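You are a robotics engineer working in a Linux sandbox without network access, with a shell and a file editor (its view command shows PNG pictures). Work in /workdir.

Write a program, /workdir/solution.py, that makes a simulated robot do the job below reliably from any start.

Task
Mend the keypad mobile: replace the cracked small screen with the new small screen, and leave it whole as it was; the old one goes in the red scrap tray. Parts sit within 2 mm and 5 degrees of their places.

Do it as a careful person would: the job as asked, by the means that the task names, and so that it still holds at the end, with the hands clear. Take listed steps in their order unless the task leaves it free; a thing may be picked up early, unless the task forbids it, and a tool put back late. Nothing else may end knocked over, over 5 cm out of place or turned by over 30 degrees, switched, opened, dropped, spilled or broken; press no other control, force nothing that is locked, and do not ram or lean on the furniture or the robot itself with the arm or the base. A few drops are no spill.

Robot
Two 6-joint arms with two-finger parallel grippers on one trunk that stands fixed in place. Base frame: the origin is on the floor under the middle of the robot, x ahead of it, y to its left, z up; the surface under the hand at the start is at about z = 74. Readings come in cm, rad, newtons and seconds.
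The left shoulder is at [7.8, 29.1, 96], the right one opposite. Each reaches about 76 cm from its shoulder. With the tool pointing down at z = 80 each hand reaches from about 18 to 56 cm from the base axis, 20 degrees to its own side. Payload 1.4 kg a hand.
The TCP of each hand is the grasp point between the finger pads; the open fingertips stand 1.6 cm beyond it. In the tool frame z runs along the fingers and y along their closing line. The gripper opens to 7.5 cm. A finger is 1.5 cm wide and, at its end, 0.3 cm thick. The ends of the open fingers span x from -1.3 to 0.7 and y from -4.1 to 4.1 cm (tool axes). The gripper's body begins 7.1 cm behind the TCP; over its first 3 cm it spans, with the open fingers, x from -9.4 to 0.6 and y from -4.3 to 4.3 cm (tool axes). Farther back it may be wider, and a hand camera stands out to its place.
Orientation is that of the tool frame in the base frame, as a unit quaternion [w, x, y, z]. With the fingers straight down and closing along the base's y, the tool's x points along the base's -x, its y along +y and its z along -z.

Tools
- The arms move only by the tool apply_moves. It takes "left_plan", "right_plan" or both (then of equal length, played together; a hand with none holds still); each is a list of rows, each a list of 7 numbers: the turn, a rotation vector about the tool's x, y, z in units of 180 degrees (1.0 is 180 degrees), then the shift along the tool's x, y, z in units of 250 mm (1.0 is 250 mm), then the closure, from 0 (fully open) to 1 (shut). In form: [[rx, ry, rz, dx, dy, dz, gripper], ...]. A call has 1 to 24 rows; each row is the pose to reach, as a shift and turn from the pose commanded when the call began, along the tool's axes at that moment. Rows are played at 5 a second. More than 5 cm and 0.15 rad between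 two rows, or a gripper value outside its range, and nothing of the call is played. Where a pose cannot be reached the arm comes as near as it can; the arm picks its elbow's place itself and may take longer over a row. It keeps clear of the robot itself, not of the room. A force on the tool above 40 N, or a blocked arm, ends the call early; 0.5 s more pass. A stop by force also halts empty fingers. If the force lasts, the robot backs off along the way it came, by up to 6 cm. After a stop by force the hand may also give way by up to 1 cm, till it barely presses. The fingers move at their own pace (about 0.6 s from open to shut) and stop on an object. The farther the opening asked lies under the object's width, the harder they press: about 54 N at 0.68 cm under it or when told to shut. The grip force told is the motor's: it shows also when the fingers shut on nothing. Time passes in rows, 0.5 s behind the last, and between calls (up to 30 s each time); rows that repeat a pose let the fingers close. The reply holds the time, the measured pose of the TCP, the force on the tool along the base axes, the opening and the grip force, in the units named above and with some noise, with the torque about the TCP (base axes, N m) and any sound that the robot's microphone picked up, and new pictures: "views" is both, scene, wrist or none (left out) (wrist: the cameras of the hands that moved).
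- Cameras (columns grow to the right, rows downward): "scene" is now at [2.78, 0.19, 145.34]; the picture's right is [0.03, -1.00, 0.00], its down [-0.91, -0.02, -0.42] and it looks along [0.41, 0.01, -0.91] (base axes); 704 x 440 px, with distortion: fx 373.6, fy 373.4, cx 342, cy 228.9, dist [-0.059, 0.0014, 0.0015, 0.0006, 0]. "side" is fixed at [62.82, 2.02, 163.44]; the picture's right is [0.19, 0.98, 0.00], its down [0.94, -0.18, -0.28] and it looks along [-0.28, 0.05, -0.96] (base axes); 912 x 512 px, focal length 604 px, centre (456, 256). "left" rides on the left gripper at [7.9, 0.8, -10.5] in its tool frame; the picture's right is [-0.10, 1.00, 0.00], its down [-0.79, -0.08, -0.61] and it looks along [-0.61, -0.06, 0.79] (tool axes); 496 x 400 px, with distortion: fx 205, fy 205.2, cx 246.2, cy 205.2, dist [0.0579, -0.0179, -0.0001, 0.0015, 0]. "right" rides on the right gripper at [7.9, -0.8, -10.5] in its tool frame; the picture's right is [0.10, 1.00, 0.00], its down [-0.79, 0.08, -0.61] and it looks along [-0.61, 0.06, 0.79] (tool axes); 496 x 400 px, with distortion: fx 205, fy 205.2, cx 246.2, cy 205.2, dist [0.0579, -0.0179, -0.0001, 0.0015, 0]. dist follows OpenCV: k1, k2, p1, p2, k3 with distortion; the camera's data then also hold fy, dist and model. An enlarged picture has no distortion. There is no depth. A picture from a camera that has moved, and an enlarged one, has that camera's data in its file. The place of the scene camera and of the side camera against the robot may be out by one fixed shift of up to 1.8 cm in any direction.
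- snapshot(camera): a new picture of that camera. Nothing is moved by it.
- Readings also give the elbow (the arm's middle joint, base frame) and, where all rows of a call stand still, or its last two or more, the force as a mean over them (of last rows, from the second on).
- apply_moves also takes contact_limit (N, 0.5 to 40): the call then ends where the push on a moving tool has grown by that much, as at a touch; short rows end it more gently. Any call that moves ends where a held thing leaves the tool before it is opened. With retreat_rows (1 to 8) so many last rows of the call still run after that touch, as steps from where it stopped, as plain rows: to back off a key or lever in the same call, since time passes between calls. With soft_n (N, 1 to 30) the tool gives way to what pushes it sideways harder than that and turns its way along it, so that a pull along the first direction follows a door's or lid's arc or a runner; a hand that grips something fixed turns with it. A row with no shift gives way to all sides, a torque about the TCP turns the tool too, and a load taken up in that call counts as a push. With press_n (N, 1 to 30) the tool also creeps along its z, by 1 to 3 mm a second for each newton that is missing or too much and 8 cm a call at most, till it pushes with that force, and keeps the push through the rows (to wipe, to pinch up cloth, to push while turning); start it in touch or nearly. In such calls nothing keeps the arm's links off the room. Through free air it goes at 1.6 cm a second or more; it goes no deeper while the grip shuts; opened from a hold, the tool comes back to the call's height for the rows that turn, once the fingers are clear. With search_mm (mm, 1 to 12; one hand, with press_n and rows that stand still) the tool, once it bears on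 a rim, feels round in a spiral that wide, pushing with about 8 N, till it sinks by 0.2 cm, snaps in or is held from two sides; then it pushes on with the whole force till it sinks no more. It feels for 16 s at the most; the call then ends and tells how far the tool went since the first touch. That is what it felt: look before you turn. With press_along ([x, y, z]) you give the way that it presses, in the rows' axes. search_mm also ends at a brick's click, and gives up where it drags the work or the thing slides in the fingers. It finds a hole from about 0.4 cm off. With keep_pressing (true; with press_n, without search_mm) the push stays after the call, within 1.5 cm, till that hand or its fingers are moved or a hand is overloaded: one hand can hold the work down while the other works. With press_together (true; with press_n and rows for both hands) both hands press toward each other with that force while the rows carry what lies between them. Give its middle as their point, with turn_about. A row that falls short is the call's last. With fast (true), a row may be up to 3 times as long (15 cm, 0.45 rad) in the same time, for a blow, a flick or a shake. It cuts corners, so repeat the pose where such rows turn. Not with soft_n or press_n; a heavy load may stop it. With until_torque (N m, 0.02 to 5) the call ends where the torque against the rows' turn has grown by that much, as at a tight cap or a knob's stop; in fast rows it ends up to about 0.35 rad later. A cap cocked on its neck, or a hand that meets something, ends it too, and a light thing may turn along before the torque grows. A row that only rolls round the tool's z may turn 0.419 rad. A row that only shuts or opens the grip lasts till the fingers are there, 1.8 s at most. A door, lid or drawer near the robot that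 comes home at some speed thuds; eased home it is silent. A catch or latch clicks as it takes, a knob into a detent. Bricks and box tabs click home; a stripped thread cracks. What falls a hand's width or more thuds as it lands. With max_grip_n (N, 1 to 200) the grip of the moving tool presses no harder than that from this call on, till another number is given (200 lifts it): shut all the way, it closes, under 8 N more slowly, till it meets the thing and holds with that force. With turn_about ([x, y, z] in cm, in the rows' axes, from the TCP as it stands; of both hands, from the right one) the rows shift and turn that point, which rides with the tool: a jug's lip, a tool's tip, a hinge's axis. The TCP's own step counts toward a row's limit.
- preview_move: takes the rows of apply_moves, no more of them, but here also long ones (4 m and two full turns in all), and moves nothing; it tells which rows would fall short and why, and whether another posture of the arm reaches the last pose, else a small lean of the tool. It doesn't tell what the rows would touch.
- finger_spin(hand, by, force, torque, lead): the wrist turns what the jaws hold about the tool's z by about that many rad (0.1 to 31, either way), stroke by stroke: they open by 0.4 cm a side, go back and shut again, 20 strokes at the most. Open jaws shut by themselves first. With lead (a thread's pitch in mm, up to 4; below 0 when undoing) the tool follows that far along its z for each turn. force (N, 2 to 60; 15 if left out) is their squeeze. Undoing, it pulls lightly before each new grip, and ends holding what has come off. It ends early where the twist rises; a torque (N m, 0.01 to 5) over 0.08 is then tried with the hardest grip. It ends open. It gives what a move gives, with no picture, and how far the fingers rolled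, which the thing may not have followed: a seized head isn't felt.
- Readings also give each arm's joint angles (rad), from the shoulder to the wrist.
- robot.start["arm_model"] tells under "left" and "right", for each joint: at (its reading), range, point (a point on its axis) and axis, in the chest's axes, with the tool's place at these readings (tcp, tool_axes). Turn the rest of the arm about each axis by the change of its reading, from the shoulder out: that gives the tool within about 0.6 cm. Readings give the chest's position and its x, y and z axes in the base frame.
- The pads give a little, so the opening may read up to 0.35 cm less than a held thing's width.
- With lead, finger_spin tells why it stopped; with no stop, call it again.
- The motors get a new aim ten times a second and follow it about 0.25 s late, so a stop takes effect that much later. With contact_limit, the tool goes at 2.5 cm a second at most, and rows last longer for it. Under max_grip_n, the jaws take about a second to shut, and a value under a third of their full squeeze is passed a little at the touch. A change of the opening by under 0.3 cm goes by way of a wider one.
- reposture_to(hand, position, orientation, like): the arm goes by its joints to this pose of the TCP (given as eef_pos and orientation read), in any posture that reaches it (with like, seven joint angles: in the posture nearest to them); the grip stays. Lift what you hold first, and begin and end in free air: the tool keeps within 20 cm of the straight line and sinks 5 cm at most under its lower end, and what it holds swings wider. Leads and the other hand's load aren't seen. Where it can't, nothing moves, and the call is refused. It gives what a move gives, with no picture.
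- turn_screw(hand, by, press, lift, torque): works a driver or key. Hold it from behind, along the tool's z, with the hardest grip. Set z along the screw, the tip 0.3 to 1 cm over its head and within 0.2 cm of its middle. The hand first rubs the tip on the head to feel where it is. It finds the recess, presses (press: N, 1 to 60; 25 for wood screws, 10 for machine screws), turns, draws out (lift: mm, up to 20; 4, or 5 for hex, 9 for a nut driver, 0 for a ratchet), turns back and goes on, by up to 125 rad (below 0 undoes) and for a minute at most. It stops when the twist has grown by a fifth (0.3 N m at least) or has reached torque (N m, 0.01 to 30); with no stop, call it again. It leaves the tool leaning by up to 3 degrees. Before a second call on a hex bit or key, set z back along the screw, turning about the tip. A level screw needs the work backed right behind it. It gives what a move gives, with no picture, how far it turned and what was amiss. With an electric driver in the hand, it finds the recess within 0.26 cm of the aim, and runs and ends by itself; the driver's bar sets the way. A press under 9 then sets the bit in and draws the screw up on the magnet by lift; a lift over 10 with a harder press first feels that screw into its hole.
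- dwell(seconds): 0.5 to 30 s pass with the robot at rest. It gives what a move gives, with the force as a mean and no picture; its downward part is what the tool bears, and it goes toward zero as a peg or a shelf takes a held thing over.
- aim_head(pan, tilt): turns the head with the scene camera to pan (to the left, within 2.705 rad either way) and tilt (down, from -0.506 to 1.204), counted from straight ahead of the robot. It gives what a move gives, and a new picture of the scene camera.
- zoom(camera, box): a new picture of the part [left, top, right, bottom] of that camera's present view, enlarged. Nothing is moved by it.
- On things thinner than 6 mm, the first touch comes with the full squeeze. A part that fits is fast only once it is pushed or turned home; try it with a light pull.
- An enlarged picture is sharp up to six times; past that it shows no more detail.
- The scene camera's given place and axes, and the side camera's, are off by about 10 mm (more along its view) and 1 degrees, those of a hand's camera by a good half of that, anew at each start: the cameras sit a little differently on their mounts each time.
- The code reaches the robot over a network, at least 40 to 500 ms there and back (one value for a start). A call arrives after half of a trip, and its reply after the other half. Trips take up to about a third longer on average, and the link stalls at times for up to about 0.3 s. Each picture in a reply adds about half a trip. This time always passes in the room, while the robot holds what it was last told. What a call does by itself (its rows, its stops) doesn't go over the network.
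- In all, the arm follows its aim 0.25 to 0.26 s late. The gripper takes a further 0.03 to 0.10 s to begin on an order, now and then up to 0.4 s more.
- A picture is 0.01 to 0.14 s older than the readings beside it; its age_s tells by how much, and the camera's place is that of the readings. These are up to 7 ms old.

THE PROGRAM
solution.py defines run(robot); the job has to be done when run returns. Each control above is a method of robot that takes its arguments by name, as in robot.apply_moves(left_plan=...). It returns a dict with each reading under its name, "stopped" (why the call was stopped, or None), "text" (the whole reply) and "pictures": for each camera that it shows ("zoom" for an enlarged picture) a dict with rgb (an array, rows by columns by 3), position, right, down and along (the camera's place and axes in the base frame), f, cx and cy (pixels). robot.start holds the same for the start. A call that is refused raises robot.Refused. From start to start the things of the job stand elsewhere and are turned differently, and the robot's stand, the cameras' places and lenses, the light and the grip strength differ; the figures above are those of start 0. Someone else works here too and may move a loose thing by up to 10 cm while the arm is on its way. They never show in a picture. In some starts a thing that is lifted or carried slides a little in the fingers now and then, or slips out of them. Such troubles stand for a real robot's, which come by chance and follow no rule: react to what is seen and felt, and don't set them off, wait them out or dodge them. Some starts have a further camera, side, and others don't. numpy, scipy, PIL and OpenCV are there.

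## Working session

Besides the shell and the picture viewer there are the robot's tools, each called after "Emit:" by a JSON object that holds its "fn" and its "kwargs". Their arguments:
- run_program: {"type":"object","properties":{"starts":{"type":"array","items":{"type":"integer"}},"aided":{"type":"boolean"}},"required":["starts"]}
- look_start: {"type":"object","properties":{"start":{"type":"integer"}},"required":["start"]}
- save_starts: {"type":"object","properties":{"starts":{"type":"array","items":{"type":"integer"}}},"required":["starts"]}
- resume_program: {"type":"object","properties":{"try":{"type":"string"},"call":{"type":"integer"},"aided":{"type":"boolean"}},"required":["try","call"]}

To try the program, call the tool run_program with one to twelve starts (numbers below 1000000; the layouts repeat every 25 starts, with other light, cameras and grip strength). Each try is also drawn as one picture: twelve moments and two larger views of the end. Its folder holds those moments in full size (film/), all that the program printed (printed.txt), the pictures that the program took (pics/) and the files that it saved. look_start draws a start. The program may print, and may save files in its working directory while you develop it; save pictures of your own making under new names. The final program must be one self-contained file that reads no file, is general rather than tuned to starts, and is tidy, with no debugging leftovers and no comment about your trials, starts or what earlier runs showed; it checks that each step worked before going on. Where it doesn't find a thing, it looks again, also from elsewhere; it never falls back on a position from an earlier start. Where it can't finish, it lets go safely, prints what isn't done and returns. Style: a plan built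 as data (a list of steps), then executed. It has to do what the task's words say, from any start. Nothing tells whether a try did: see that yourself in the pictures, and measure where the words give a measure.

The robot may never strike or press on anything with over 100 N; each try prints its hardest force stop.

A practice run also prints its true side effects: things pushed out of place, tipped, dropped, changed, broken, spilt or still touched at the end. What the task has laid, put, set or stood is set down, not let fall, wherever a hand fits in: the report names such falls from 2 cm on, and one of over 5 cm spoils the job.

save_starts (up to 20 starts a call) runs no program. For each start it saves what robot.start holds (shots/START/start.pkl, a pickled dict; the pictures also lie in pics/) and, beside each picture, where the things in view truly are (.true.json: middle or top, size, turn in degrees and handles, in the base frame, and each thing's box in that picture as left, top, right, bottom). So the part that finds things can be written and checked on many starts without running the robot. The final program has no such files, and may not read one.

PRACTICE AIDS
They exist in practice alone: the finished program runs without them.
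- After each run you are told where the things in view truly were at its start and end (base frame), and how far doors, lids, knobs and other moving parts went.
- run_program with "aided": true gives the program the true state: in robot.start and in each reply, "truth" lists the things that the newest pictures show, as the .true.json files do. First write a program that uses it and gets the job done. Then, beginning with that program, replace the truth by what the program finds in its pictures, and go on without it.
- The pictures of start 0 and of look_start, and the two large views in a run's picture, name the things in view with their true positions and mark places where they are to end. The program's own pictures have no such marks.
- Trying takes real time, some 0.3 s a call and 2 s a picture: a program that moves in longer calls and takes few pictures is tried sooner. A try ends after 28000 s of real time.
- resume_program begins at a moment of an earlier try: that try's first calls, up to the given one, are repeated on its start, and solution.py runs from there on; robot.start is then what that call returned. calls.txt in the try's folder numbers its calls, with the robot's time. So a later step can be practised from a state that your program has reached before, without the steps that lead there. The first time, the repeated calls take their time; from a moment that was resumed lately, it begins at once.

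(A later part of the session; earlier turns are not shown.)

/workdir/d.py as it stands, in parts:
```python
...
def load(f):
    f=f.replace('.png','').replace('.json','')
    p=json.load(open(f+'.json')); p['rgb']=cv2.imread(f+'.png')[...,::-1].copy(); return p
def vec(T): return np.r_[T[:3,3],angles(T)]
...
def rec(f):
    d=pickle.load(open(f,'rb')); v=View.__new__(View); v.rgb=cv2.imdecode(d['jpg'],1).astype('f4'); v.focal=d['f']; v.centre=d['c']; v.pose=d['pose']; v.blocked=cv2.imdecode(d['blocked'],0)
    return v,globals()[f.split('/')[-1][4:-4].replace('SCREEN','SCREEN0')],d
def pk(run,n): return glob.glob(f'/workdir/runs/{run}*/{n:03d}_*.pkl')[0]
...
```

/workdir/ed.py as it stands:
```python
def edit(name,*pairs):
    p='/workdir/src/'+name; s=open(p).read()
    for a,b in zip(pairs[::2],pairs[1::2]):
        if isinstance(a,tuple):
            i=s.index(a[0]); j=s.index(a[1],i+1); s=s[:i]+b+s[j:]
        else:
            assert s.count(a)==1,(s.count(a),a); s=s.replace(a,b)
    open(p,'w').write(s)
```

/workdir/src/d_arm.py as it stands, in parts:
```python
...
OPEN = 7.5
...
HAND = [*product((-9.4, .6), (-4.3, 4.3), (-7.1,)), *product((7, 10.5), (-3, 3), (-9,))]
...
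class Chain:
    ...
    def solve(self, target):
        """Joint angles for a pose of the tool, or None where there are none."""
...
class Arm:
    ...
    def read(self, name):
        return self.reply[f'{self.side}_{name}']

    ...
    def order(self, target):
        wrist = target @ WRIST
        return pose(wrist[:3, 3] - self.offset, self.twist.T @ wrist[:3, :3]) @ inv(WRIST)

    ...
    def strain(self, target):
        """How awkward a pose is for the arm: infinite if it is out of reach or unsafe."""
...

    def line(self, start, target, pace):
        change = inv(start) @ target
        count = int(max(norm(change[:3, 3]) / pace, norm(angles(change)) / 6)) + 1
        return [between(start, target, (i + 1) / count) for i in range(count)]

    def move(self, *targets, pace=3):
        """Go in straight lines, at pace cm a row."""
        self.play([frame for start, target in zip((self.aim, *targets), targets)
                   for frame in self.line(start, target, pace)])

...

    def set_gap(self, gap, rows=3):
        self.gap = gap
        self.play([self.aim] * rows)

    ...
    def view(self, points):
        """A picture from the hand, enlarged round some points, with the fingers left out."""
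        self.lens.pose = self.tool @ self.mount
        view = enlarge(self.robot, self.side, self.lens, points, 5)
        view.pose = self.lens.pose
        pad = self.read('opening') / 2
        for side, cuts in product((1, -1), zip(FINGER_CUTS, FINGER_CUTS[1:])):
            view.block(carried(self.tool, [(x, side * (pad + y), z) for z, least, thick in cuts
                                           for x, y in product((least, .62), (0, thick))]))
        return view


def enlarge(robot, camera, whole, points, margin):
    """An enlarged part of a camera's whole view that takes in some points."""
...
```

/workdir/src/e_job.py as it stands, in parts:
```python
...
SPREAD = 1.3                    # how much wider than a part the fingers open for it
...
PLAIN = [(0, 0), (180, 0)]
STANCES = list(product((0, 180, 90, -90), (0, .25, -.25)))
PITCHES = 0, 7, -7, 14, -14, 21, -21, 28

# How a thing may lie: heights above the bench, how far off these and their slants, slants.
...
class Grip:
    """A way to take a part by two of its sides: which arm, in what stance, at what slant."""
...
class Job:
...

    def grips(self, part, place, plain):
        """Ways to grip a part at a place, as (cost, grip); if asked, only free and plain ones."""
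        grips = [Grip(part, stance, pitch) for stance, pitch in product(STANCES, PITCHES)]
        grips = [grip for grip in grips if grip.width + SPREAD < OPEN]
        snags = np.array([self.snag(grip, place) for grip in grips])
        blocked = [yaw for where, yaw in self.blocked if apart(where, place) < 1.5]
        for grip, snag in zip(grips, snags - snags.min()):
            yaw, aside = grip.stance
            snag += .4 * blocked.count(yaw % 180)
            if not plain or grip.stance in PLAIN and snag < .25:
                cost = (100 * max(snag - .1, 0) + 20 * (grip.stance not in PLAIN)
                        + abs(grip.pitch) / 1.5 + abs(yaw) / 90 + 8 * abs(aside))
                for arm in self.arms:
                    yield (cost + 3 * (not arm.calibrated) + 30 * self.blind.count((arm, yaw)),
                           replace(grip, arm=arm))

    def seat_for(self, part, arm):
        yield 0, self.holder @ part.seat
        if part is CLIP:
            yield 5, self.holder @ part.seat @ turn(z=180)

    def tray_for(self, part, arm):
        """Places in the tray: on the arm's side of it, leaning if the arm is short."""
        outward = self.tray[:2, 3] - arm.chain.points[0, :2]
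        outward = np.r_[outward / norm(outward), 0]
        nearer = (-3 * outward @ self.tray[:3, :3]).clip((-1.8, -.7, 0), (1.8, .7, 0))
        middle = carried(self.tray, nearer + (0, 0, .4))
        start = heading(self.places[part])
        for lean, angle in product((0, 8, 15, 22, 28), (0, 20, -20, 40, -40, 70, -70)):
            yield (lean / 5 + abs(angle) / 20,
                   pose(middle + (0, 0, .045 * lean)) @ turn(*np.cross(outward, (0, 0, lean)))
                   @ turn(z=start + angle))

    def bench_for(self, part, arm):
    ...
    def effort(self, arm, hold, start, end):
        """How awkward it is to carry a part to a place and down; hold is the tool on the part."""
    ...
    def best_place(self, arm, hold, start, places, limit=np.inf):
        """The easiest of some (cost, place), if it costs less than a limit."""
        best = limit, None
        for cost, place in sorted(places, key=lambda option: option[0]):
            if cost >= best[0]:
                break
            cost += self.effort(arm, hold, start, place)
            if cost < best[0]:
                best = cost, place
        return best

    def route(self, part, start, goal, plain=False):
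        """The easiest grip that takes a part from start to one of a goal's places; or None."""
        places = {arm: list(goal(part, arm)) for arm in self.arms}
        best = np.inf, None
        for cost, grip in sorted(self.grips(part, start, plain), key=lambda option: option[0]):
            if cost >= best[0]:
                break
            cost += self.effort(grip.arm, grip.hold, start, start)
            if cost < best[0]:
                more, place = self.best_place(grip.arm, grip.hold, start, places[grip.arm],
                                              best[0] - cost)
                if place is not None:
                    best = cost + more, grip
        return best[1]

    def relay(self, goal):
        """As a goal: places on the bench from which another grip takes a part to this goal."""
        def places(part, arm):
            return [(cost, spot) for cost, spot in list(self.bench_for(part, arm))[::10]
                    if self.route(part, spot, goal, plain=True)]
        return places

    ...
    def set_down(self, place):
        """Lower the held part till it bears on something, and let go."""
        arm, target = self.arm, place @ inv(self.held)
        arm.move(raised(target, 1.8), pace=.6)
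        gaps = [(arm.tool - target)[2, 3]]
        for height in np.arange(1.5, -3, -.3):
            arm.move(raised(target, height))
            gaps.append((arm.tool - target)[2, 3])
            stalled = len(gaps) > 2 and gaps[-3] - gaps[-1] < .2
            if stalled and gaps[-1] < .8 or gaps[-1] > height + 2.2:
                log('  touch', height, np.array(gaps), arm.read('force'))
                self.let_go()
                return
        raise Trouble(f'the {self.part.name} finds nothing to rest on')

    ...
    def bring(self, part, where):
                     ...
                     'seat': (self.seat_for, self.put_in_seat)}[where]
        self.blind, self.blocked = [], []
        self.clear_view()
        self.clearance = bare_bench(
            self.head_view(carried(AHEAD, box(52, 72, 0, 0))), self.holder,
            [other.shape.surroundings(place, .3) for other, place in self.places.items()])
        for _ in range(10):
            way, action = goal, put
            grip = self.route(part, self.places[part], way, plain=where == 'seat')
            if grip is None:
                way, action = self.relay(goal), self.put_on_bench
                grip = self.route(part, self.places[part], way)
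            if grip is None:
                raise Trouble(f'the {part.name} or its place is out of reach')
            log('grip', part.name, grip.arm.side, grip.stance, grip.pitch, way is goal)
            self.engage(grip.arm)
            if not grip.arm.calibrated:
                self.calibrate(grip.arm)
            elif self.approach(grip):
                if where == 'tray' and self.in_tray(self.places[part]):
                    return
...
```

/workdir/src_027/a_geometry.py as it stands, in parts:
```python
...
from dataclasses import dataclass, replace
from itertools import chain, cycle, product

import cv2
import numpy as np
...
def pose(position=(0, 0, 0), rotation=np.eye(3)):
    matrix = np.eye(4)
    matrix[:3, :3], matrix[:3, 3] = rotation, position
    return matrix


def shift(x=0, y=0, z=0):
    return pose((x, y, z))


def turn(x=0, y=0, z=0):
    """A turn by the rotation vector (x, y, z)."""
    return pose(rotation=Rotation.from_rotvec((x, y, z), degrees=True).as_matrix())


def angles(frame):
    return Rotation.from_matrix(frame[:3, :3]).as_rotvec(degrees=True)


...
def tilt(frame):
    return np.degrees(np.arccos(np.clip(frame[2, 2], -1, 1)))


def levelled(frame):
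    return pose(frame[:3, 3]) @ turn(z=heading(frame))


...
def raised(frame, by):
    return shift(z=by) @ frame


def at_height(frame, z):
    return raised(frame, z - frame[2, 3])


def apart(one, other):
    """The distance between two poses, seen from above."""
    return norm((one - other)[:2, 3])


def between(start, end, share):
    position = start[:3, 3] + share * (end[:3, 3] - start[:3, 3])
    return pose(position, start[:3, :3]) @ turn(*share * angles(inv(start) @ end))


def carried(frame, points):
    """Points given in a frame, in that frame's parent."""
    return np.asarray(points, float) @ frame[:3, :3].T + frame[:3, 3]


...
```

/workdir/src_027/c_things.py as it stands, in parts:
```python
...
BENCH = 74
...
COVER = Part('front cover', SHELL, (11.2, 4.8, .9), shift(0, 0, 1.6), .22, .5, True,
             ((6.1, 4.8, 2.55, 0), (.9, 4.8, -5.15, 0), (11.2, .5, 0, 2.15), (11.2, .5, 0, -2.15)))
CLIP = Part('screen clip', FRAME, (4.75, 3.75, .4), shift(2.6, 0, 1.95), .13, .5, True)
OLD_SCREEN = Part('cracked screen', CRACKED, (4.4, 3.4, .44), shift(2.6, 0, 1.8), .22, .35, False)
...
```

View /workdir/v/a.png

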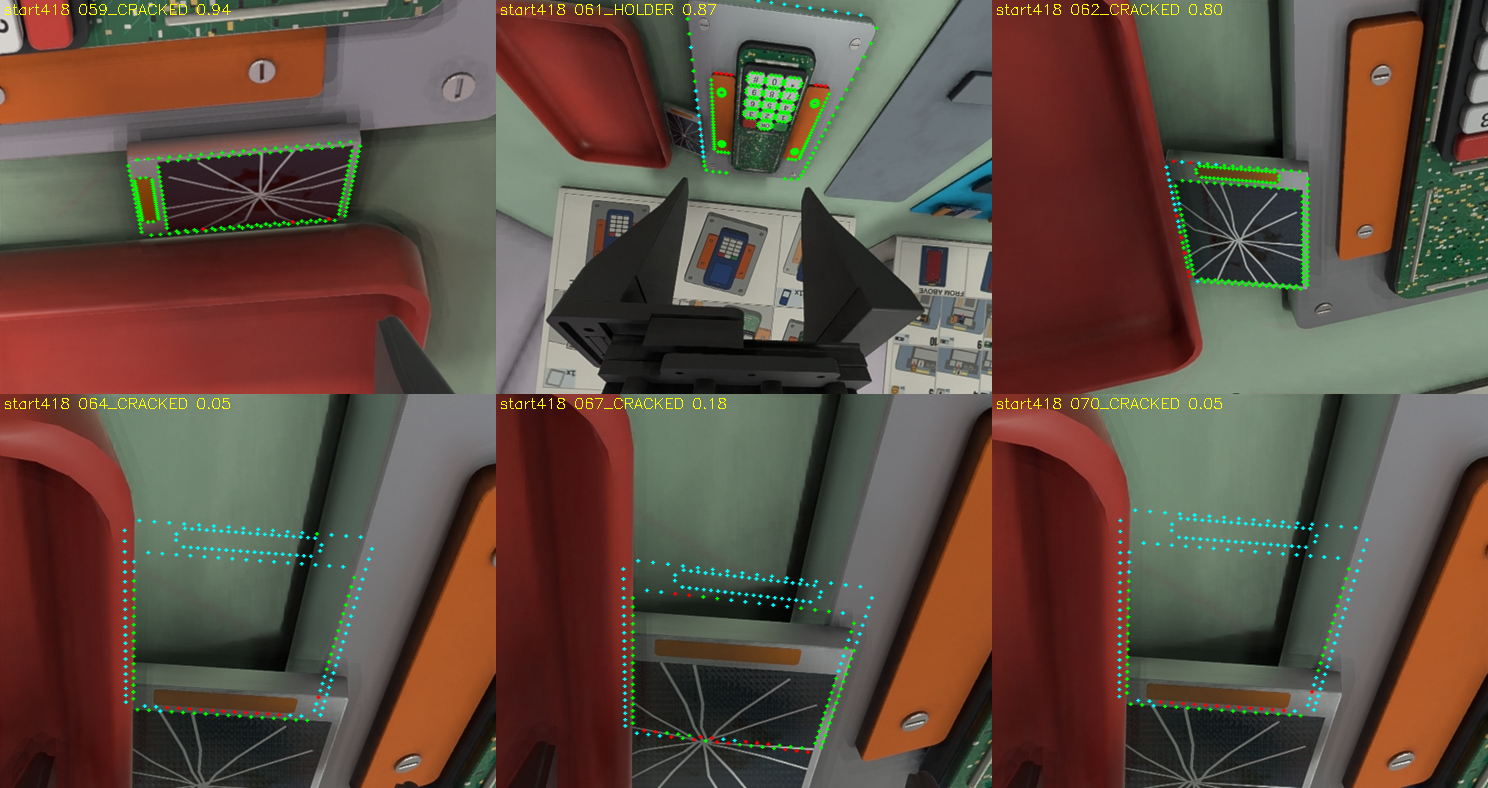

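```bash
cd /workdir && cat > t2.py <<'EOF'
exec(open('/workdir/d.py').read())
np.set_printoptions(precision=2,suppress=True,linewidth=200)
run=sys.argv[1]
J=[(f,json.load(open(f))) for f in sorted(glob.glob(f'runs/{run}/pics/*zoom.json'))]
for i in sys.argv[2].split(','):
    v,sh,d=rec(pk(run,int(i)))
    for f,j in J:
        if abs(j['f']-v.focal)<.01 and abs(j['cx']-v.centre[0])<.01 and abs(j['cy']-v.centre[1])<.01:
            if np.abs(cv2.imread(f[:-4]+'png')[...,::-1]-v.rgb).mean()>.5: continue
            P=pose(j['position'],np.array([j['right'],j['down'],j['along']]).T)
            print(i,f[-13:],j.get('age_s'),vec(P)[:3],vec(inv(P)@v.pose))
print(J[-1][1].keys())
EOF
python3 t2.py 029_start418 61,62,64,65,67,68,70,71,73; sed -n 118,140p runs/029_start418/calls.txt | tr '\n' ';'
```

```text
61 149_zoom.json 0.098 [41.41 -2.64 90.09] [0.1  0.9  3.22 0.07 0.08 0.14]
62 154_zoom.json 0.087 [44.96 -9.79 89.76] [-0.99 -0.06  2.25  5.6  -1.69  0.39]
64 156_zoom.json 0.093 [48.59 -8.3  83.46] [-1.02  0.31  2.55  4.77 -1.38 -0.1 ]
65 160_zoom.json 0.103 [ 44.94 -10.11  89.19] [-1.   -0.01  2.26  5.67 -1.58  0.37]
67 163_zoom.json 0.096 [48.42 -8.49 83.71] [-1.01  0.28  2.46  5.07 -1.36  0.05]
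68 167_zoom.json 0.093 [ 45.01 -10.11  89.15] [-0.98 -0.01  2.26  5.69 -1.59  0.41]
70 169_zoom.json 0.09 [48.61 -8.37 83.7 ] [-1.01  0.34  2.53  4.89 -1.51 -0.12]
71 174_zoom.json 0.115 [ 44.93 -10.08  89.15] [-0.97 -0.02  2.28  5.72 -1.68  0.51]
73 176_zoom.json 0.105 [48.62 -8.34 83.79] [-1.19  0.34  2.48  4.84 -1.43 -0.05]
dict_keys(['position', 'right', 'down', 'along', 'f', 'cx', 'cy', 'age_s'])
118 302.1 s apply_moves;119 302.3 s zoom;120 303.1 s zoom;121 309.1 s apply_moves;122 310.2 s reposture_to;123 311.7 s apply_moves;124 311.9 s zoom;125 315.3 s apply_moves;126 315.5 s zoom;127 320.1 s apply_moves;128 321.1 s reposture_to;129 322.4 s apply_moves;130 322.6 s zoom;131 325.9 s apply_moves;132 326.1 s zoom;133 330.7 s apply_moves;134 331.7 s reposture_to;135 333.0 s apply_moves;136 333.1 s zoom;137 336.3 s apply_moves;138 336.5 s zoom;139 340.9 s apply_moves;140 341.9 s reposture_to;
```

```bash
cd /workdir && cat > solution.py <<'EOF'
import numpy as np
def run(robot):
    s=robot.start
    for k in ('right_eef_pos','right_orientation','right_force','right_joint angles','right_ft_torque'): print(k,s[k])
    robot.snapshot(camera='right')
    robot.zoom(camera='scene',box=[250,60,530,235])
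    r=robot.dwell(seconds=2)
    for k in ('right_eef_pos','right_orientation','right_force','right_joint angles'): print(k,r[k])
    robot.snapshot(camera='right')
EOF
```

```text
(no output)
```

Emit:
{"fn": "resume_program", "kwargs": {"try": "029_start418", "call": 125}}

```text
start 418: the program ran to its end; ended at 315 s after 4 calls; force stops 0; side effects: none; picture: runs/030_start418/film.png
truly, at the start (base frame, cm): keypad middle [47.2, 4.0, 76.2], turned -45.0 degrees; new small screen middle [31.6, 8.2, 75.2], turned -43.0 degrees; front cover middle [49.0, 5.9, 76.0], turned -45.0 degrees; cracked small screen middle [50.8, 7.7, 76.0], turned -45.0 degrees; scrap top [58.2, -3.3, 74.4], turned -45.0 degrees; charging port board middle [29.9, 24.2, 75.2], turned -48.0 degrees; earpiece middle [26.2, 20.6, 75.2], turned -42.0 degrees; fingerprint sensor plate middle [33.6, 27.9, 75.0], turned -47.0 degrees; parts mat middle [37.6, 14.6, 74.5], turned -43.0 degrees; vibration motor middle [22.7, 17.0, 75.2], turned -48.0 degrees; parts mat middle [27.1, 27.1, 74.5], turned -45.0 degrees; small main board middle [37.4, 31.7, 75.2], turned -43.0 degrees; twin camera middle [25.3, 31.2, 75.3], turned -49.0 degrees; loudspeaker middle [21.3, 27.2, 75.2], turned -42.0 degrees; compact battery middle [30.5, 36.4, 75.3], turned -47.0 degrees; slotted speaker mesh middle [17.3, 23.3, 75.1], turned -45.0 degrees
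truly, at the end (base frame, cm): keypad middle [47.2, 4.0, 76.2], turned -45.0 degrees; new small screen middle [31.6, 8.2, 75.2], turned -43.0 degrees; screen clip middle [45.2, -9.6, 74.2], turned -71.0 degrees; front cover middle [39.1, -4.6, 74.5], turned -45.0 degrees; cracked small screen middle [55.6, 3.2, 74.7], turned -45.0 degrees; scrap top [58.2, -3.3, 74.4], turned -45.0 degrees; red scrap tray middle [58.2, -3.3, 75.1], turned -45.0 degrees; parts mat middle [37.6, 14.6, 74.5], turned -43.0 degrees; leaflet middle [69.6, 19.8, 87.3], turned -46.0 degrees; twin camera middle [25.3, 31.2, 75.3], turned -49.0 degrees; compact battery middle [30.5, 36.4, 75.3], turned -47.0 degrees; loudspeaker middle [21.3, 27.2, 75.2], turned -42.0 degrees; charging port board middle [29.9, 24.2, 75.2], turned -48.0 degrees; fingerprint sensor plate middle [33.6, 27.9, 75.0], turned -47.0 degrees; parts mat middle [27.1, 27.1, 74.5], turned -45.0 degrees; small main board middle [37.4, 31.7, 75.2], turned -43.0 degrees
right_eef_pos [55.89, 2.43, 80.17]
right_orientation [0.208, -0.339, 0.878, 0.268]
right_force [-5.6, -2.2, 0.1]
right_joint angles [0.456, 1.227, 0.0, 0.707, 0.696, 1.084, -0.152]
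right_ft_torque [0.01, -0.03, -0.02]
right_eef_pos [55.57, 2.41, 79.94]
right_orientation [0.201, -0.339, 0.88, 0.267]
right_force [-0.2, -1.0, -0.1]
right_joint angles [0.457, 1.23, 0.0, 0.705, 0.709, 1.086, -0.152]
```

```bash
cd /workdir && ls runs/030_start418/pics | tail -8; python3 - <<'EOF'
import cv2,glob,numpy as np
f=sorted(glob.glob('/workdir/runs/030_start418/pics/*.png'))[-3:]
ims=[cv2.imread(x) for x in f]; H=max(i.shape[0] for i in ims)
cv2.imwrite('/workdir/v/a.png',np.hstack([np.pad(i,((0,H-i.shape[0]),(0,0),(0,0))) for i in ims]))
EOF
```

```text
157_right.json
157_right.png
158_zoom.json
158_zoom.png
160_right.json
160_right.png
```

View /workdir/v/a.png

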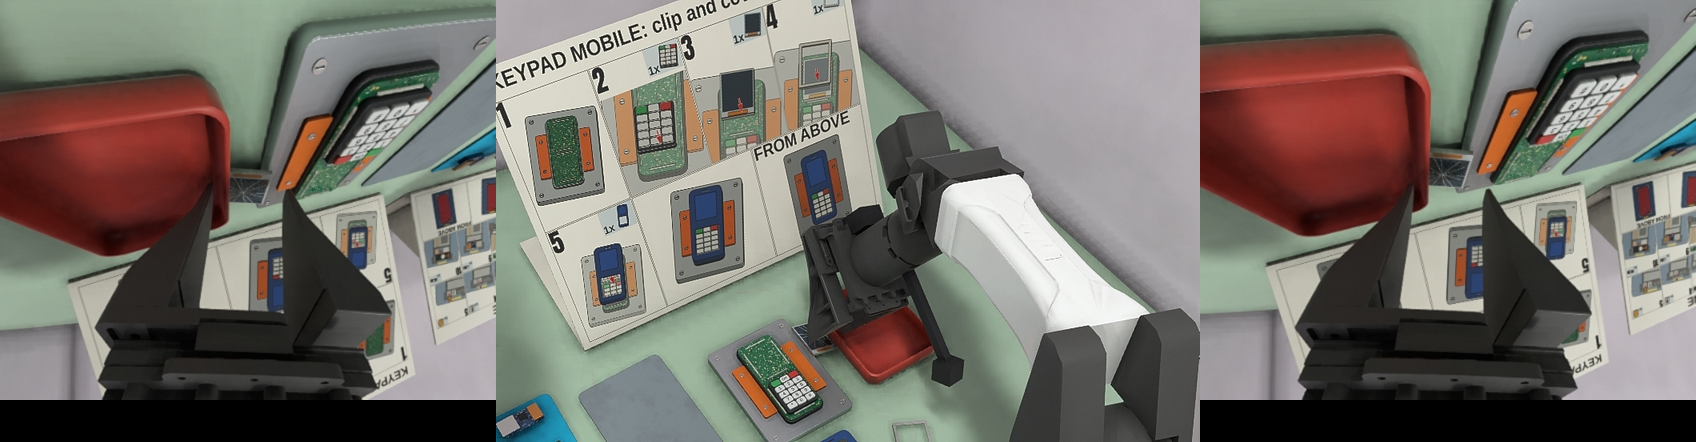

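```bash
cd /workdir && cat > solution.py <<'EOF'
import numpy as np
def run(robot):
    s=robot.start
    def p(r): print(r['t'],*[r['right_'+k] for k in ('eef_pos','force','joint angles')])
    p(s)
    r=robot.snapshot(camera='right'); print(list(r))
    for i in range(8):
        r=robot.snapshot(camera='right')
        print(r.get('t'),r['pictures']['right']['position'])
    for i in range(3): p(robot.dwell(seconds=.5))
    for i in range(2):
        for dz in (-4,4):
            p(robot.apply_moves(right_plan=[[0,0,0,0,0,dz*k/75,.37] for k in (1,2,3)]))
            for i in range(3): p(robot.dwell(seconds=.5))
EOF
```

```text
(no output)
```

Emit:
{"fn": "resume_program", "kwargs": {"try": "029_start418", "call": 125}}

```text
start 418: the program ran to its end; ended at 337 s after 28 calls; force stops 0; side effects: none; picture: runs/031_start418/film.png
truly, at the start (base frame, cm): keypad middle [47.2, 4.0, 76.2], turned -45.0 degrees; new small screen middle [31.6, 8.2, 75.2], turned -43.0 degrees; front cover middle [49.0, 5.9, 76.0], turned -45.0 degrees; cracked small screen middle [50.8, 7.7, 76.0], turned -45.0 degrees; scrap top [58.2, -3.3, 74.4], turned -45.0 degrees; charging port board middle [29.9, 24.2, 75.2], turned -48.0 degrees; earpiece middle [26.2, 20.6, 75.2], turned -42.0 degrees; fingerprint sensor plate middle [33.6, 27.9, 75.0], turned -47.0 degrees; parts mat middle [37.6, 14.6, 74.5], turned -43.0 degrees; vibration motor middle [22.7, 17.0, 75.2], turned -48.0 degrees; parts mat middle [27.1, 27.1, 74.5], turned -45.0 degrees; small main board middle [37.4, 31.7, 75.2], turned -43.0 degrees; twin camera middle [25.3, 31.2, 75.3], turned -49.0 degrees; loudspeaker middle [21.3, 27.2, 75.2], turned -42.0 degrees; compact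 battery middle [30.5, 36.4, 75.3], turned -47.0 degrees; slotted speaker mesh middle [17.3, 23.3, 75.1], turned -45.0 degrees
truly, at the end (base frame, cm): keypad middle [47.2, 4.0, 76.2], turned -45.0 degrees; new small screen middle [31.6, 8.2, 75.2], turned -43.0 degrees; screen clip middle [45.2, -9.6, 74.2], turned -71.0 degrees; front cover middle [39.1, -4.6, 74.5], turned -45.0 degrees; cracked small screen middle [55.6, 3.2, 74.7], turned -45.0 degrees; scrap top [58.2, -3.3, 74.4], turned -45.0 degrees; red scrap tray middle [58.2, -3.3, 75.1], turned -45.0 degrees; leaflet middle [69.6, 19.8, 87.3], turned -46.0 degrees; parts mat middle [37.6, 14.6, 74.5], turned -43.0 degrees; twin camera middle [25.3, 31.2, 75.3], turned -49.0 degrees; compact battery middle [30.5, 36.4, 75.3], turned -47.0 degrees; loudspeaker middle [21.3, 27.2, 75.2], turned -42.0 degrees; charging port board middle [29.9, 24.2, 75.2], turned -48.0 degrees; fingerprint sensor plate middle [33.6, 27.9, 75.0], turned -47.0 degrees; parts mat middle [27.1, 27.1, 74.5], turned -45.0 degrees; small main board middle [37.4, 31.7, 75.2], turned -43.0 degrees
311.2 [55.89, 2.43, 80.17] [-5.6, -2.2, 0.1] [0.456, 1.227, 0.0, 0.707, 0.696, 1.084, -0.152]
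['stopped', 'text', 'taken', 'pictures']
None [48.71 -8.29 83.54]
None [48.75 -8.13 83.61]
None [48.78 -8.22 83.6 ]
None [48.78 -8.22 83.6 ]
None [48.78 -8.22 83.6 ]
None [48.78 -8.22 83.6 ]
None [48.78 -8.22 83.6 ]
None [48.78 -8.22 83.6 ]
315.0 [55.59, 2.4, 79.96] [-0.9, 0.6, -0.4] [0.457, 1.23, 0.0, 0.705, 0.709, 1.086, -0.152]
316.2 [55.59, 2.4, 79.97] [-0.3, -0.6, -0.6] [0.457, 1.23, 0.0, 0.705, 0.709, 1.086, -0.152]
317.4 [55.59, 2.4, 79.97] [-1.3, -1.0, -0.4] [0.457, 1.23, 0.0, 0.705, 0.709, 1.086, -0.152]
318.7 [54.69, -0.1, 82.94] [4.8, 1.2, -1.6] [0.424, 1.089, 0.0, 0.855, 0.728, 1.073, -0.187]
319.9 [54.66, -0.09, 82.88] [0.9, 0.6, 0.7] [0.424, 1.091, 0.0, 0.855, 0.728, 1.073, -0.187]
321.1 [54.66, -0.09, 82.88] [0.9, 0.1, 0.3] [0.424, 1.091, 0.0, 0.855, 0.728, 1.073, -0.187]
322.3 [54.66, -0.09, 82.88] [1.6, -0.3, 0.3] [0.424, 1.091, 0.0, 0.855, 0.728, 1.073, -0.187]
323.6 [55.61, 2.28, 79.95] [-3.7, -2.2, -0.1] [0.456, 1.229, 0.0, 0.709, 0.707, 1.082, -0.159]
324.8 [55.61, 2.28, 79.98] [-4.7, -2.0, -0.3] [0.456, 1.229, 0.0, 0.707, 0.709, 1.082, -0.159]
326.0 [55.62, 2.29, 79.99] [-2.3, -1.2, -0.4] [0.456, 1.229, 0.0, 0.707, 0.709, 1.082, -0.159]
327.2 [55.64, 2.3, 80.01] [-3.4, -1.5, 0.1] [0.456, 1.229, 0.0, 0.707, 0.709, 1.082, -0.159]
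328.5 [54.9, -0.02, 83.13] [4.8, 2.1, -0.5] [0.424, 1.089, 0.0, 0.852, 0.723, 1.073, -0.187]
329.7 [54.77, -0.07, 82.91] [1.3, -0.7, 0.0] [0.424, 1.089, 0.0, 0.857, 0.723, 1.073, -0.187]
330.9 [54.77, -0.07, 82.91] [0.7, -0.8, 0.1] [0.424, 1.089, 0.0, 0.857, 0.723, 1.073, -0.187]
332.1 [54.77, -0.07, 82.92] [0.5, -0.2, -0.1] [0.424, 1.089, 0.0, 0.857, 0.723, 1.073, -0.187]
333.5 [55.64, 2.36, 80.35] [-5.9, -1.6, -0.2] [0.456, 1.216, 0.0, 0.719, 0.702, 1.082, -0.157]
334.6 [55.74, 2.4, 80.45] [-1.2, -0.8, -0.2] [0.456, 1.218, 0.0, 0.712, 0.703, 1.082, -0.157]
335.9 [55.74, 2.4, 80.45] [-1.0, -1.3, 0.1] [0.456, 1.218, 0.0, 0.712, 0.703, 1.082, -0.157]
337.1 [55.74, 2.4, 80.45] [-1.9, -1.0, -0.6] [0.456, 1.218, 0.0, 0.712, 0.703, 1.082, -0.157]
```

```bash
cd /workdir && python3 - <<'EOF'
import cv2,glob,numpy as np
f=sorted(glob.glob('/workdir/runs/031_start418/pics/*right.png'))[-9:]
ims=[cv2.resize(cv2.imread(x)[110:260,170:330],None,fx=2,fy=2) for x in f[:5]]
cv2.imwrite('/workdir/v/a.png',np.hstack(ims))
EOF
```

```text
(no output)
```

View /workdir/v/a.png

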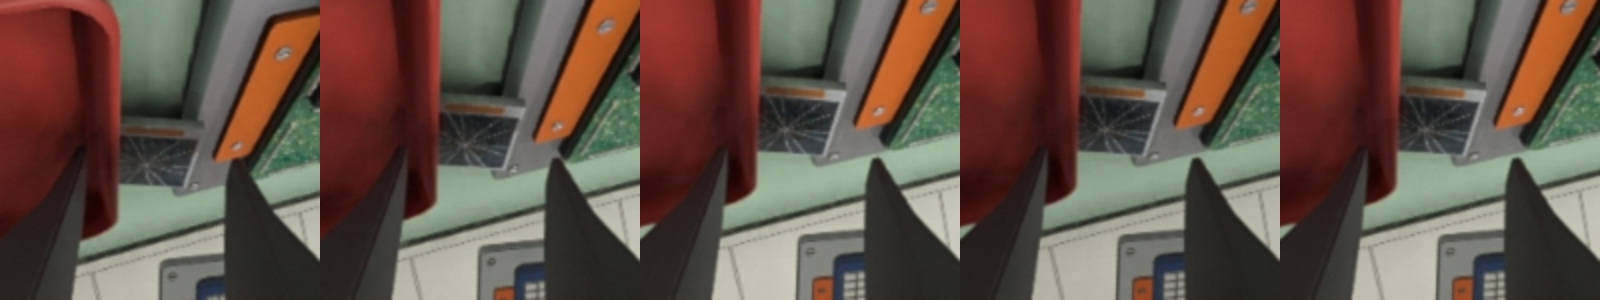

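```bash
cd /workdir && python3 - <<'EOF'
exec(open('/workdir/ed.py').read())
edit('d_arm.py',
('''    def line(self, start, target, pace):''','''    def move('''),
'''    def line(self, start, target, pace):
        """Poses along a straight line that start and end softly."""
        change = inv(start) @ target
        count = int(1.5 * max(norm(change[:3, 3]) / pace, norm(angles(change)) / 6)) + 1
        shares = np.arange(1, count + 1) / count
        return [between(start, target, share) for share in shares ** 2 * (3 - 2 * shares)]

''',
'''        """Go in straight lines, at pace cm a row."""''','''        """Go in straight lines, at pace cm a row at the most."""''',
'''    def set_gap(self, gap, rows=3):''','''    def rest(self):
        """Wait till the arm has stopped swinging."""
        for _ in range(8):
            before = self.reading
            self.reply = self.robot.dwell(seconds=.5)
            log('   rest', _, norm((self.reading - before)[:3, 3]))
            if norm((self.reading - before)[:3, 3]) < .04:
                break

    def set_gap(self, gap, rows=3):''',
'''        self.lens.pose = self.tool @ self.mount
        view = enlarge(''','''        self.rest()
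        self.lens.pose = self.tool @ self.mount
        view = enlarge(''')
edit('e_job.py',
'''        arm.move(raised(target, 1.8), pace=.6)
''','''        arm.move(raised(target, 1.8), pace=.6)
        arm.rest()
''',
('''    def grips(self, part, place, plain):''','''    def seat_for('''),
'''    def grips(self, part, place, stances, most):
        """Ways to grip a part at a place that snag no more than allowed, as (cost, grip)."""
        grips = [Grip(part, stance, pitch) for stance, pitch in product(STANCES, PITCHES)]
        grips = [grip for grip in grips if grip.width + SPREAD < OPEN]
        snags = np.array([self.snag(grip, place) for grip in grips])
        blocked = [yaw for where, yaw in self.blocked if apart(where, place) < 1.5]
        for grip, snag in zip(grips, snags - snags.min()):
            yaw, aside = grip.stance
            snag += .4 * blocked.count(yaw % 180)
            if grip.stance in stances and snag < most:
                cost = (100 * max(snag - .1, 0) + 20 * (grip.stance not in PLAIN)
                        + abs(grip.pitch) / 1.5 + abs(yaw) / 90 + 8 * abs(aside))
                for arm in self.arms:
                    yield (cost + 3 * (not arm.calibrated) + 30 * self.blind.count((arm, yaw)),
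                           replace(grip, arm=arm))

''',
'''    def route(self, part, start, goal, plain=False):''','''    def route(self, part, start, goal, stances=STANCES, snag=.25):''',
'''        for cost, grip in sorted(self.grips(part, start, plain), key=lambda option: option[0]):
''','''        for cost, grip in sorted(self.grips(part, start, stances, snag), key=first):
''',
'''sorted(places, key=lambda option: option[0])''','''sorted(places, key=first)''',
'''self.route(part, spot, goal, plain=True)''','''self.route(part, spot, goal, PLAIN)''',
'''way, plain=where == 'seat')''','''way, PLAIN if where == 'seat' else STANCES)''',
'''                grip = self.route(part, self.places[part], way)
''','''                grip = self.route(part, self.places[part], way, snag=np.inf)
''')
s=open('/workdir/src/e_job.py').read().replace('key=first','key=itemgetter(0)'); open('/workdir/src/e_job.py','w').write(s)
edit('a_geometry.py','''from itertools import chain, cycle, product
''','''from itertools import chain, cycle, product
from operator import itemgetter
''')
EOF
cat > t.py <<'EOF'
exec(open('/workdir/d.py').read())
def log(*a): pass
def dump(*a,**k): pass
class R: pass
def mk(n):
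    r=R(); r.start=pickle.load(open(f'shots/{n}/start.pkl','rb')); return r
j=Job(mk(18))
v,sh,d=rec(pk('029_start418',61)); j.holder=levelled(d['guess'])
j.holder=rec(pk('029_start418',60))[2]['guess']; print(vec(j.holder))
import re
L=open('runs/029_start418/log.txt').read()
print(re.findall(r'.*search scrap.*',L)[:4])
t=[rec(f)[2]['r'][1] for f in sorted(glob.glob('runs/029_start418/04*_TRAY.pkl'))][-1]; j.tray=at_height(levelled(t),BENCH)
j.arms[0].offset=np.array([1.35,2.31,.03]); j.arms[0].twist=turn(-.2,1.04,3.08)[:3,:3]; j.arms[0].calibrated=True; j.arms[1].offset=j.arms[0].offset
P=rec(pk('029_start418',59))[2]['r'][1]; j.places={OLD_SCREEN:P,COVER:shift(40,-3,74)@turn(z=45),CLIP:shift(46,-8,74)}
print(vec(inv(j.holder)@P),vec(inv(j.tray)@P))
b=pickle.load(open(sorted(glob.glob('runs/029_start418/04*_bare.pkl')+glob.glob('runs/029_start418/03*_bare.pkl'))[-1],'rb'))['room']
def clearance(point):
    x,y=np.round((point[:2]-j.holder[:2,3])/.25+160).astype(int).clip(0,320); return b[y,x]
j.clearance=clearance
for c,g in sorted(j.grips(OLD_SCREEN,P,STANCES,np.inf),key=itemgetter(0)):
    e=j.effort(g.arm,g.hold,P,P)
    if e<np.inf and c<110: print(round(c),g.arm.side,g.stance,g.pitch,round(j.snag(g,P),2),round(e,1),j.best_place(g.arm,g.hold,P,list(j.tray_for(OLD_SCREEN,g.arm)))[0])
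t=time.time()
g=j.route(OLD_SCREEN,P,j.tray_for); print(g and (g.arm.side,g.stance,g.pitch),time.time()-t)
g=j.route(OLD_SCREEN,P,j.relay(j.tray_for),snag=np.inf); print(g and (g.arm.side,g.stance,g.pitch),time.time()-t)
EOF
python3 t.py
```

```text
[50.077  7.749 74.     0.     0.    45.598]
['#3 search scrap tray True 1 1.0 [ 59.6 -1.6 73.85 -0.19 0.24 -134.25]', '#4 search scrap tray True 1 0.99 [59.19 -1.63 74.26 -0.01 0.19 45.64]', '#47 search scrap tray True 1 0.99 [ 59.68 -1.37 73.85 -0.31 0.66 -134.3 ]', '#48 search scrap tray True 1 0.99 [59.18 -1.4 74.32 -0.01 0.27 45.55]']
[ 2.085 -6.43   0.5   19.578  0.145  0.035] [ 2.245  6.484  0.5   19.578  0.154  0.087]
None 0.9542946815490723
('right', (0, 0), 28) 37.443424224853516
```

```bash
cd /workdir && cat >> t.py <<'EOF'
print()
for c,g in sorted(j.grips(OLD_SCREEN,P,STANCES,np.inf),key=itemgetter(0)):
    if g.stance[1]==0:
        T=P@g.hold; o=g.arm.order(T); q=g.arm.chain.solve(o)
        print(round(c),g.arm.side,g.stance,g.pitch,'snag',round(j.snag(g,P),2),'tilt',round(180-tilt(T)),q,round(g.arm.strain(T),1),round(j.effort(g.arm,g.hold,P,P),1), round(carried(T,HAND)[:,2].min()-74,1))
EOF
sed -i 's/^g=j.route(OLD_SCREEN,P,j.relay.*//' t.py; python3 t.py | head -48
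```

```text
[50.077  7.749 74.     0.     0.    45.598]
['#3 search scrap tray True 1 1.0 [ 59.6 -1.6 73.85 -0.19 0.24 -134.25]', '#4 search scrap tray True 1 0.99 [59.19 -1.63 74.26 -0.01 0.19 45.64]', '#47 search scrap tray True 1 0.99 [ 59.68 -1.37 73.85 -0.31 0.66 -134.3 ]', '#48 search scrap tray True 1 0.99 [59.18 -1.4 74.32 -0.01 0.27 45.55]']
[ 2.085 -6.43   0.5   19.578  0.145  0.035] [ 2.245  6.484  0.5   19.578  0.154  0.087]
None 0.9687395095825195

21 left (90, 0) 0 snag 0.0 tilt 20 None inf inf 7.3
24 right (90, 0) 0 snag 0.0 tilt 20 None inf inf 7.3
26 left (90, 0) 7 snag 0.0 tilt 27 None inf inf 5.6
26 left (90, 0) -7 snag 0.0 tilt 13 None inf inf 8.9
29 right (90, 0) 7 snag 0.0 tilt 27 None inf inf 5.6
29 right (90, 0) -7 snag 0.0 tilt 13 None inf inf 8.9
30 left (90, 0) 14 snag 0.0 tilt 34 None inf inf 3.9
30 left (90, 0) -14 snag 0.0 tilt 6 None inf inf 9.5
30 left (-90, 0) 14 snag 0.0 tilt 6 None inf inf 8.7
33 left (-90, 0) 7 snag 0.17 tilt 13 None inf inf 7.3
33 right (90, 0) 14 snag 0.0 tilt 34 None inf inf 3.9
33 right (90, 0) -14 snag 0.0 tilt 6 None inf inf 9.5
33 right (-90, 0) 14 snag 0.0 tilt 6 None inf inf 8.7
35 left (90, 0) 21 snag 0.0 tilt 41 None inf inf 2.2
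35 left (90, 0) -21 snag 0.0 tilt 1 [0.49  1.193 0.829 1.083 1.572 2.804] inf inf 9.4
35 left (-90, 0) 21 snag 0.0 tilt 1 None inf inf 9.7
36 right (-90, 0) 7 snag 0.17 tilt 13 None inf inf 7.3
38 right (90, 0) 21 snag 0.0 tilt 41 None inf inf 2.2
38 right (90, 0) -21 snag 0.0 tilt 1 None inf inf 9.4
38 right (-90, 0) 21 snag 0.0 tilt 1 None inf inf 9.7
40 left (90, 0) 28 snag 0.0 tilt 48 None inf inf 0.4
40 left (-90, 0) 28 snag 0.0 tilt 8 None inf inf 9.5
43 right (90, 0) 28 snag 0.0 tilt 48 None inf inf 0.4
43 right (-90, 0) 28 snag 0.0 tilt 8 None inf inf 9.5
64 left (-90, 0) 0 snag 0.53 tilt 20 None inf inf 5.8
67 right (-90, 0) 0 snag 0.53 tilt 20 None inf inf 5.8
93 left (-90, 0) -7 snag 0.77 tilt 27 None inf inf 4.4
96 right (-90, 0) -7 snag 0.77 tilt 27 None inf inf 4.4
123 left (-90, 0) -14 snag 1.02 tilt 34 None inf inf 2.9
126 right (-90, 0) -14 snag 1.02 tilt 34 None inf inf 2.9
153 left (-90, 0) -21 snag 1.28 tilt 41 None inf inf 1.4
156 right (-90, 0) -21 snag 1.28 tilt 41 None inf inf 1.4
211 left (0, 0) 0 snag 2.21 tilt 20 None inf inf 7.5
213 left (180, 0) 0 snag 2.21 tilt 20 None inf inf 7.5
214 right (0, 0) 0 snag 2.21 tilt 20 None inf inf 7.5
216 left (0, 0) 7 snag 2.22 tilt 21 None inf inf 7.5
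216 right (180, 0) 0 snag 2.21 tilt 20 None inf inf 7.5
217 left (0, 0) -7 snag 2.22 tilt 21 None inf inf 6.4
218 left (180, 0) -7 snag 2.22 tilt 21 None inf inf 6.5
219 left (180, 0) 7 snag 2.22 tilt 21 None inf inf 7.5
219 right (0, 0) 7 snag 2.22 tilt 21 None inf inf 7.5
220 right (0, 0) -7 snag 2.22 tilt 21 None inf inf 6.4
221 right (180, 0) -7 snag 2.22 tilt 21 None inf inf 6.5
```

```bash
cd /workdir && python3 - <<'EOF'
exec(open('/workdir/ed.py').read())
edit('e_job.py',
'PITCHES = 0, 7, -7, 14, -14, 21, -21, 28\n','PITCHES = range(-35, 43, 7)\n',
'''product((0, 8, 15, 22, 28), (0, 20, -20, 40, -40, 70, -70)):
            yield (lean / 5 + abs(angle) / 20,
                   pose(middle + (0, 0, .045 * lean)) @ turn(*np.cross(outward, (0, 0, lean)))
                   @ turn(z=start + angle))
''','''product(range(-21, 29, 7), (0, 20, -20, 40, -40, 70, -70)):
            yield (abs(lean) / 5 + abs(angle) / 20,
                   pose(middle + (0, 0, .045 * abs(lean))) @ turn(*np.cross(outward, (0, 0, lean)))
                   @ turn(z=start + angle))
''')
EOF
python3 t.py | sed -n 4,16p
```

```text
49 left (-90, 0) 42 0.0 1.7 2.827829689261199
51 left (-90, 0.25) 42 0.07 3.3 3.627751790266817
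51 left (-90, -0.25) 42 0.0 1.0 2.133840718842617
('left', (-90, 0), 42) 1.5190529823303223

21 left (90, 0) 0 snag 0.0 tilt 20 None inf inf 7.3
24 right (90, 0) 0 snag 0.0 tilt 20 None inf inf 7.3
26 left (90, 0) -7 snag 0.0 tilt 13 None inf inf 8.9
26 left (90, 0) 7 snag 0.0 tilt 27 None inf inf 5.6
29 right (90, 0) -7 snag 0.0 tilt 13 None inf inf 8.9
29 right (90, 0) 7 snag 0.0 tilt 27 None inf inf 5.6
30 left (90, 0) -14 snag 0.0 tilt 6 None inf inf 9.5
30 left (90, 0) 14 snag 0.0 tilt 34 None inf inf 3.9
```

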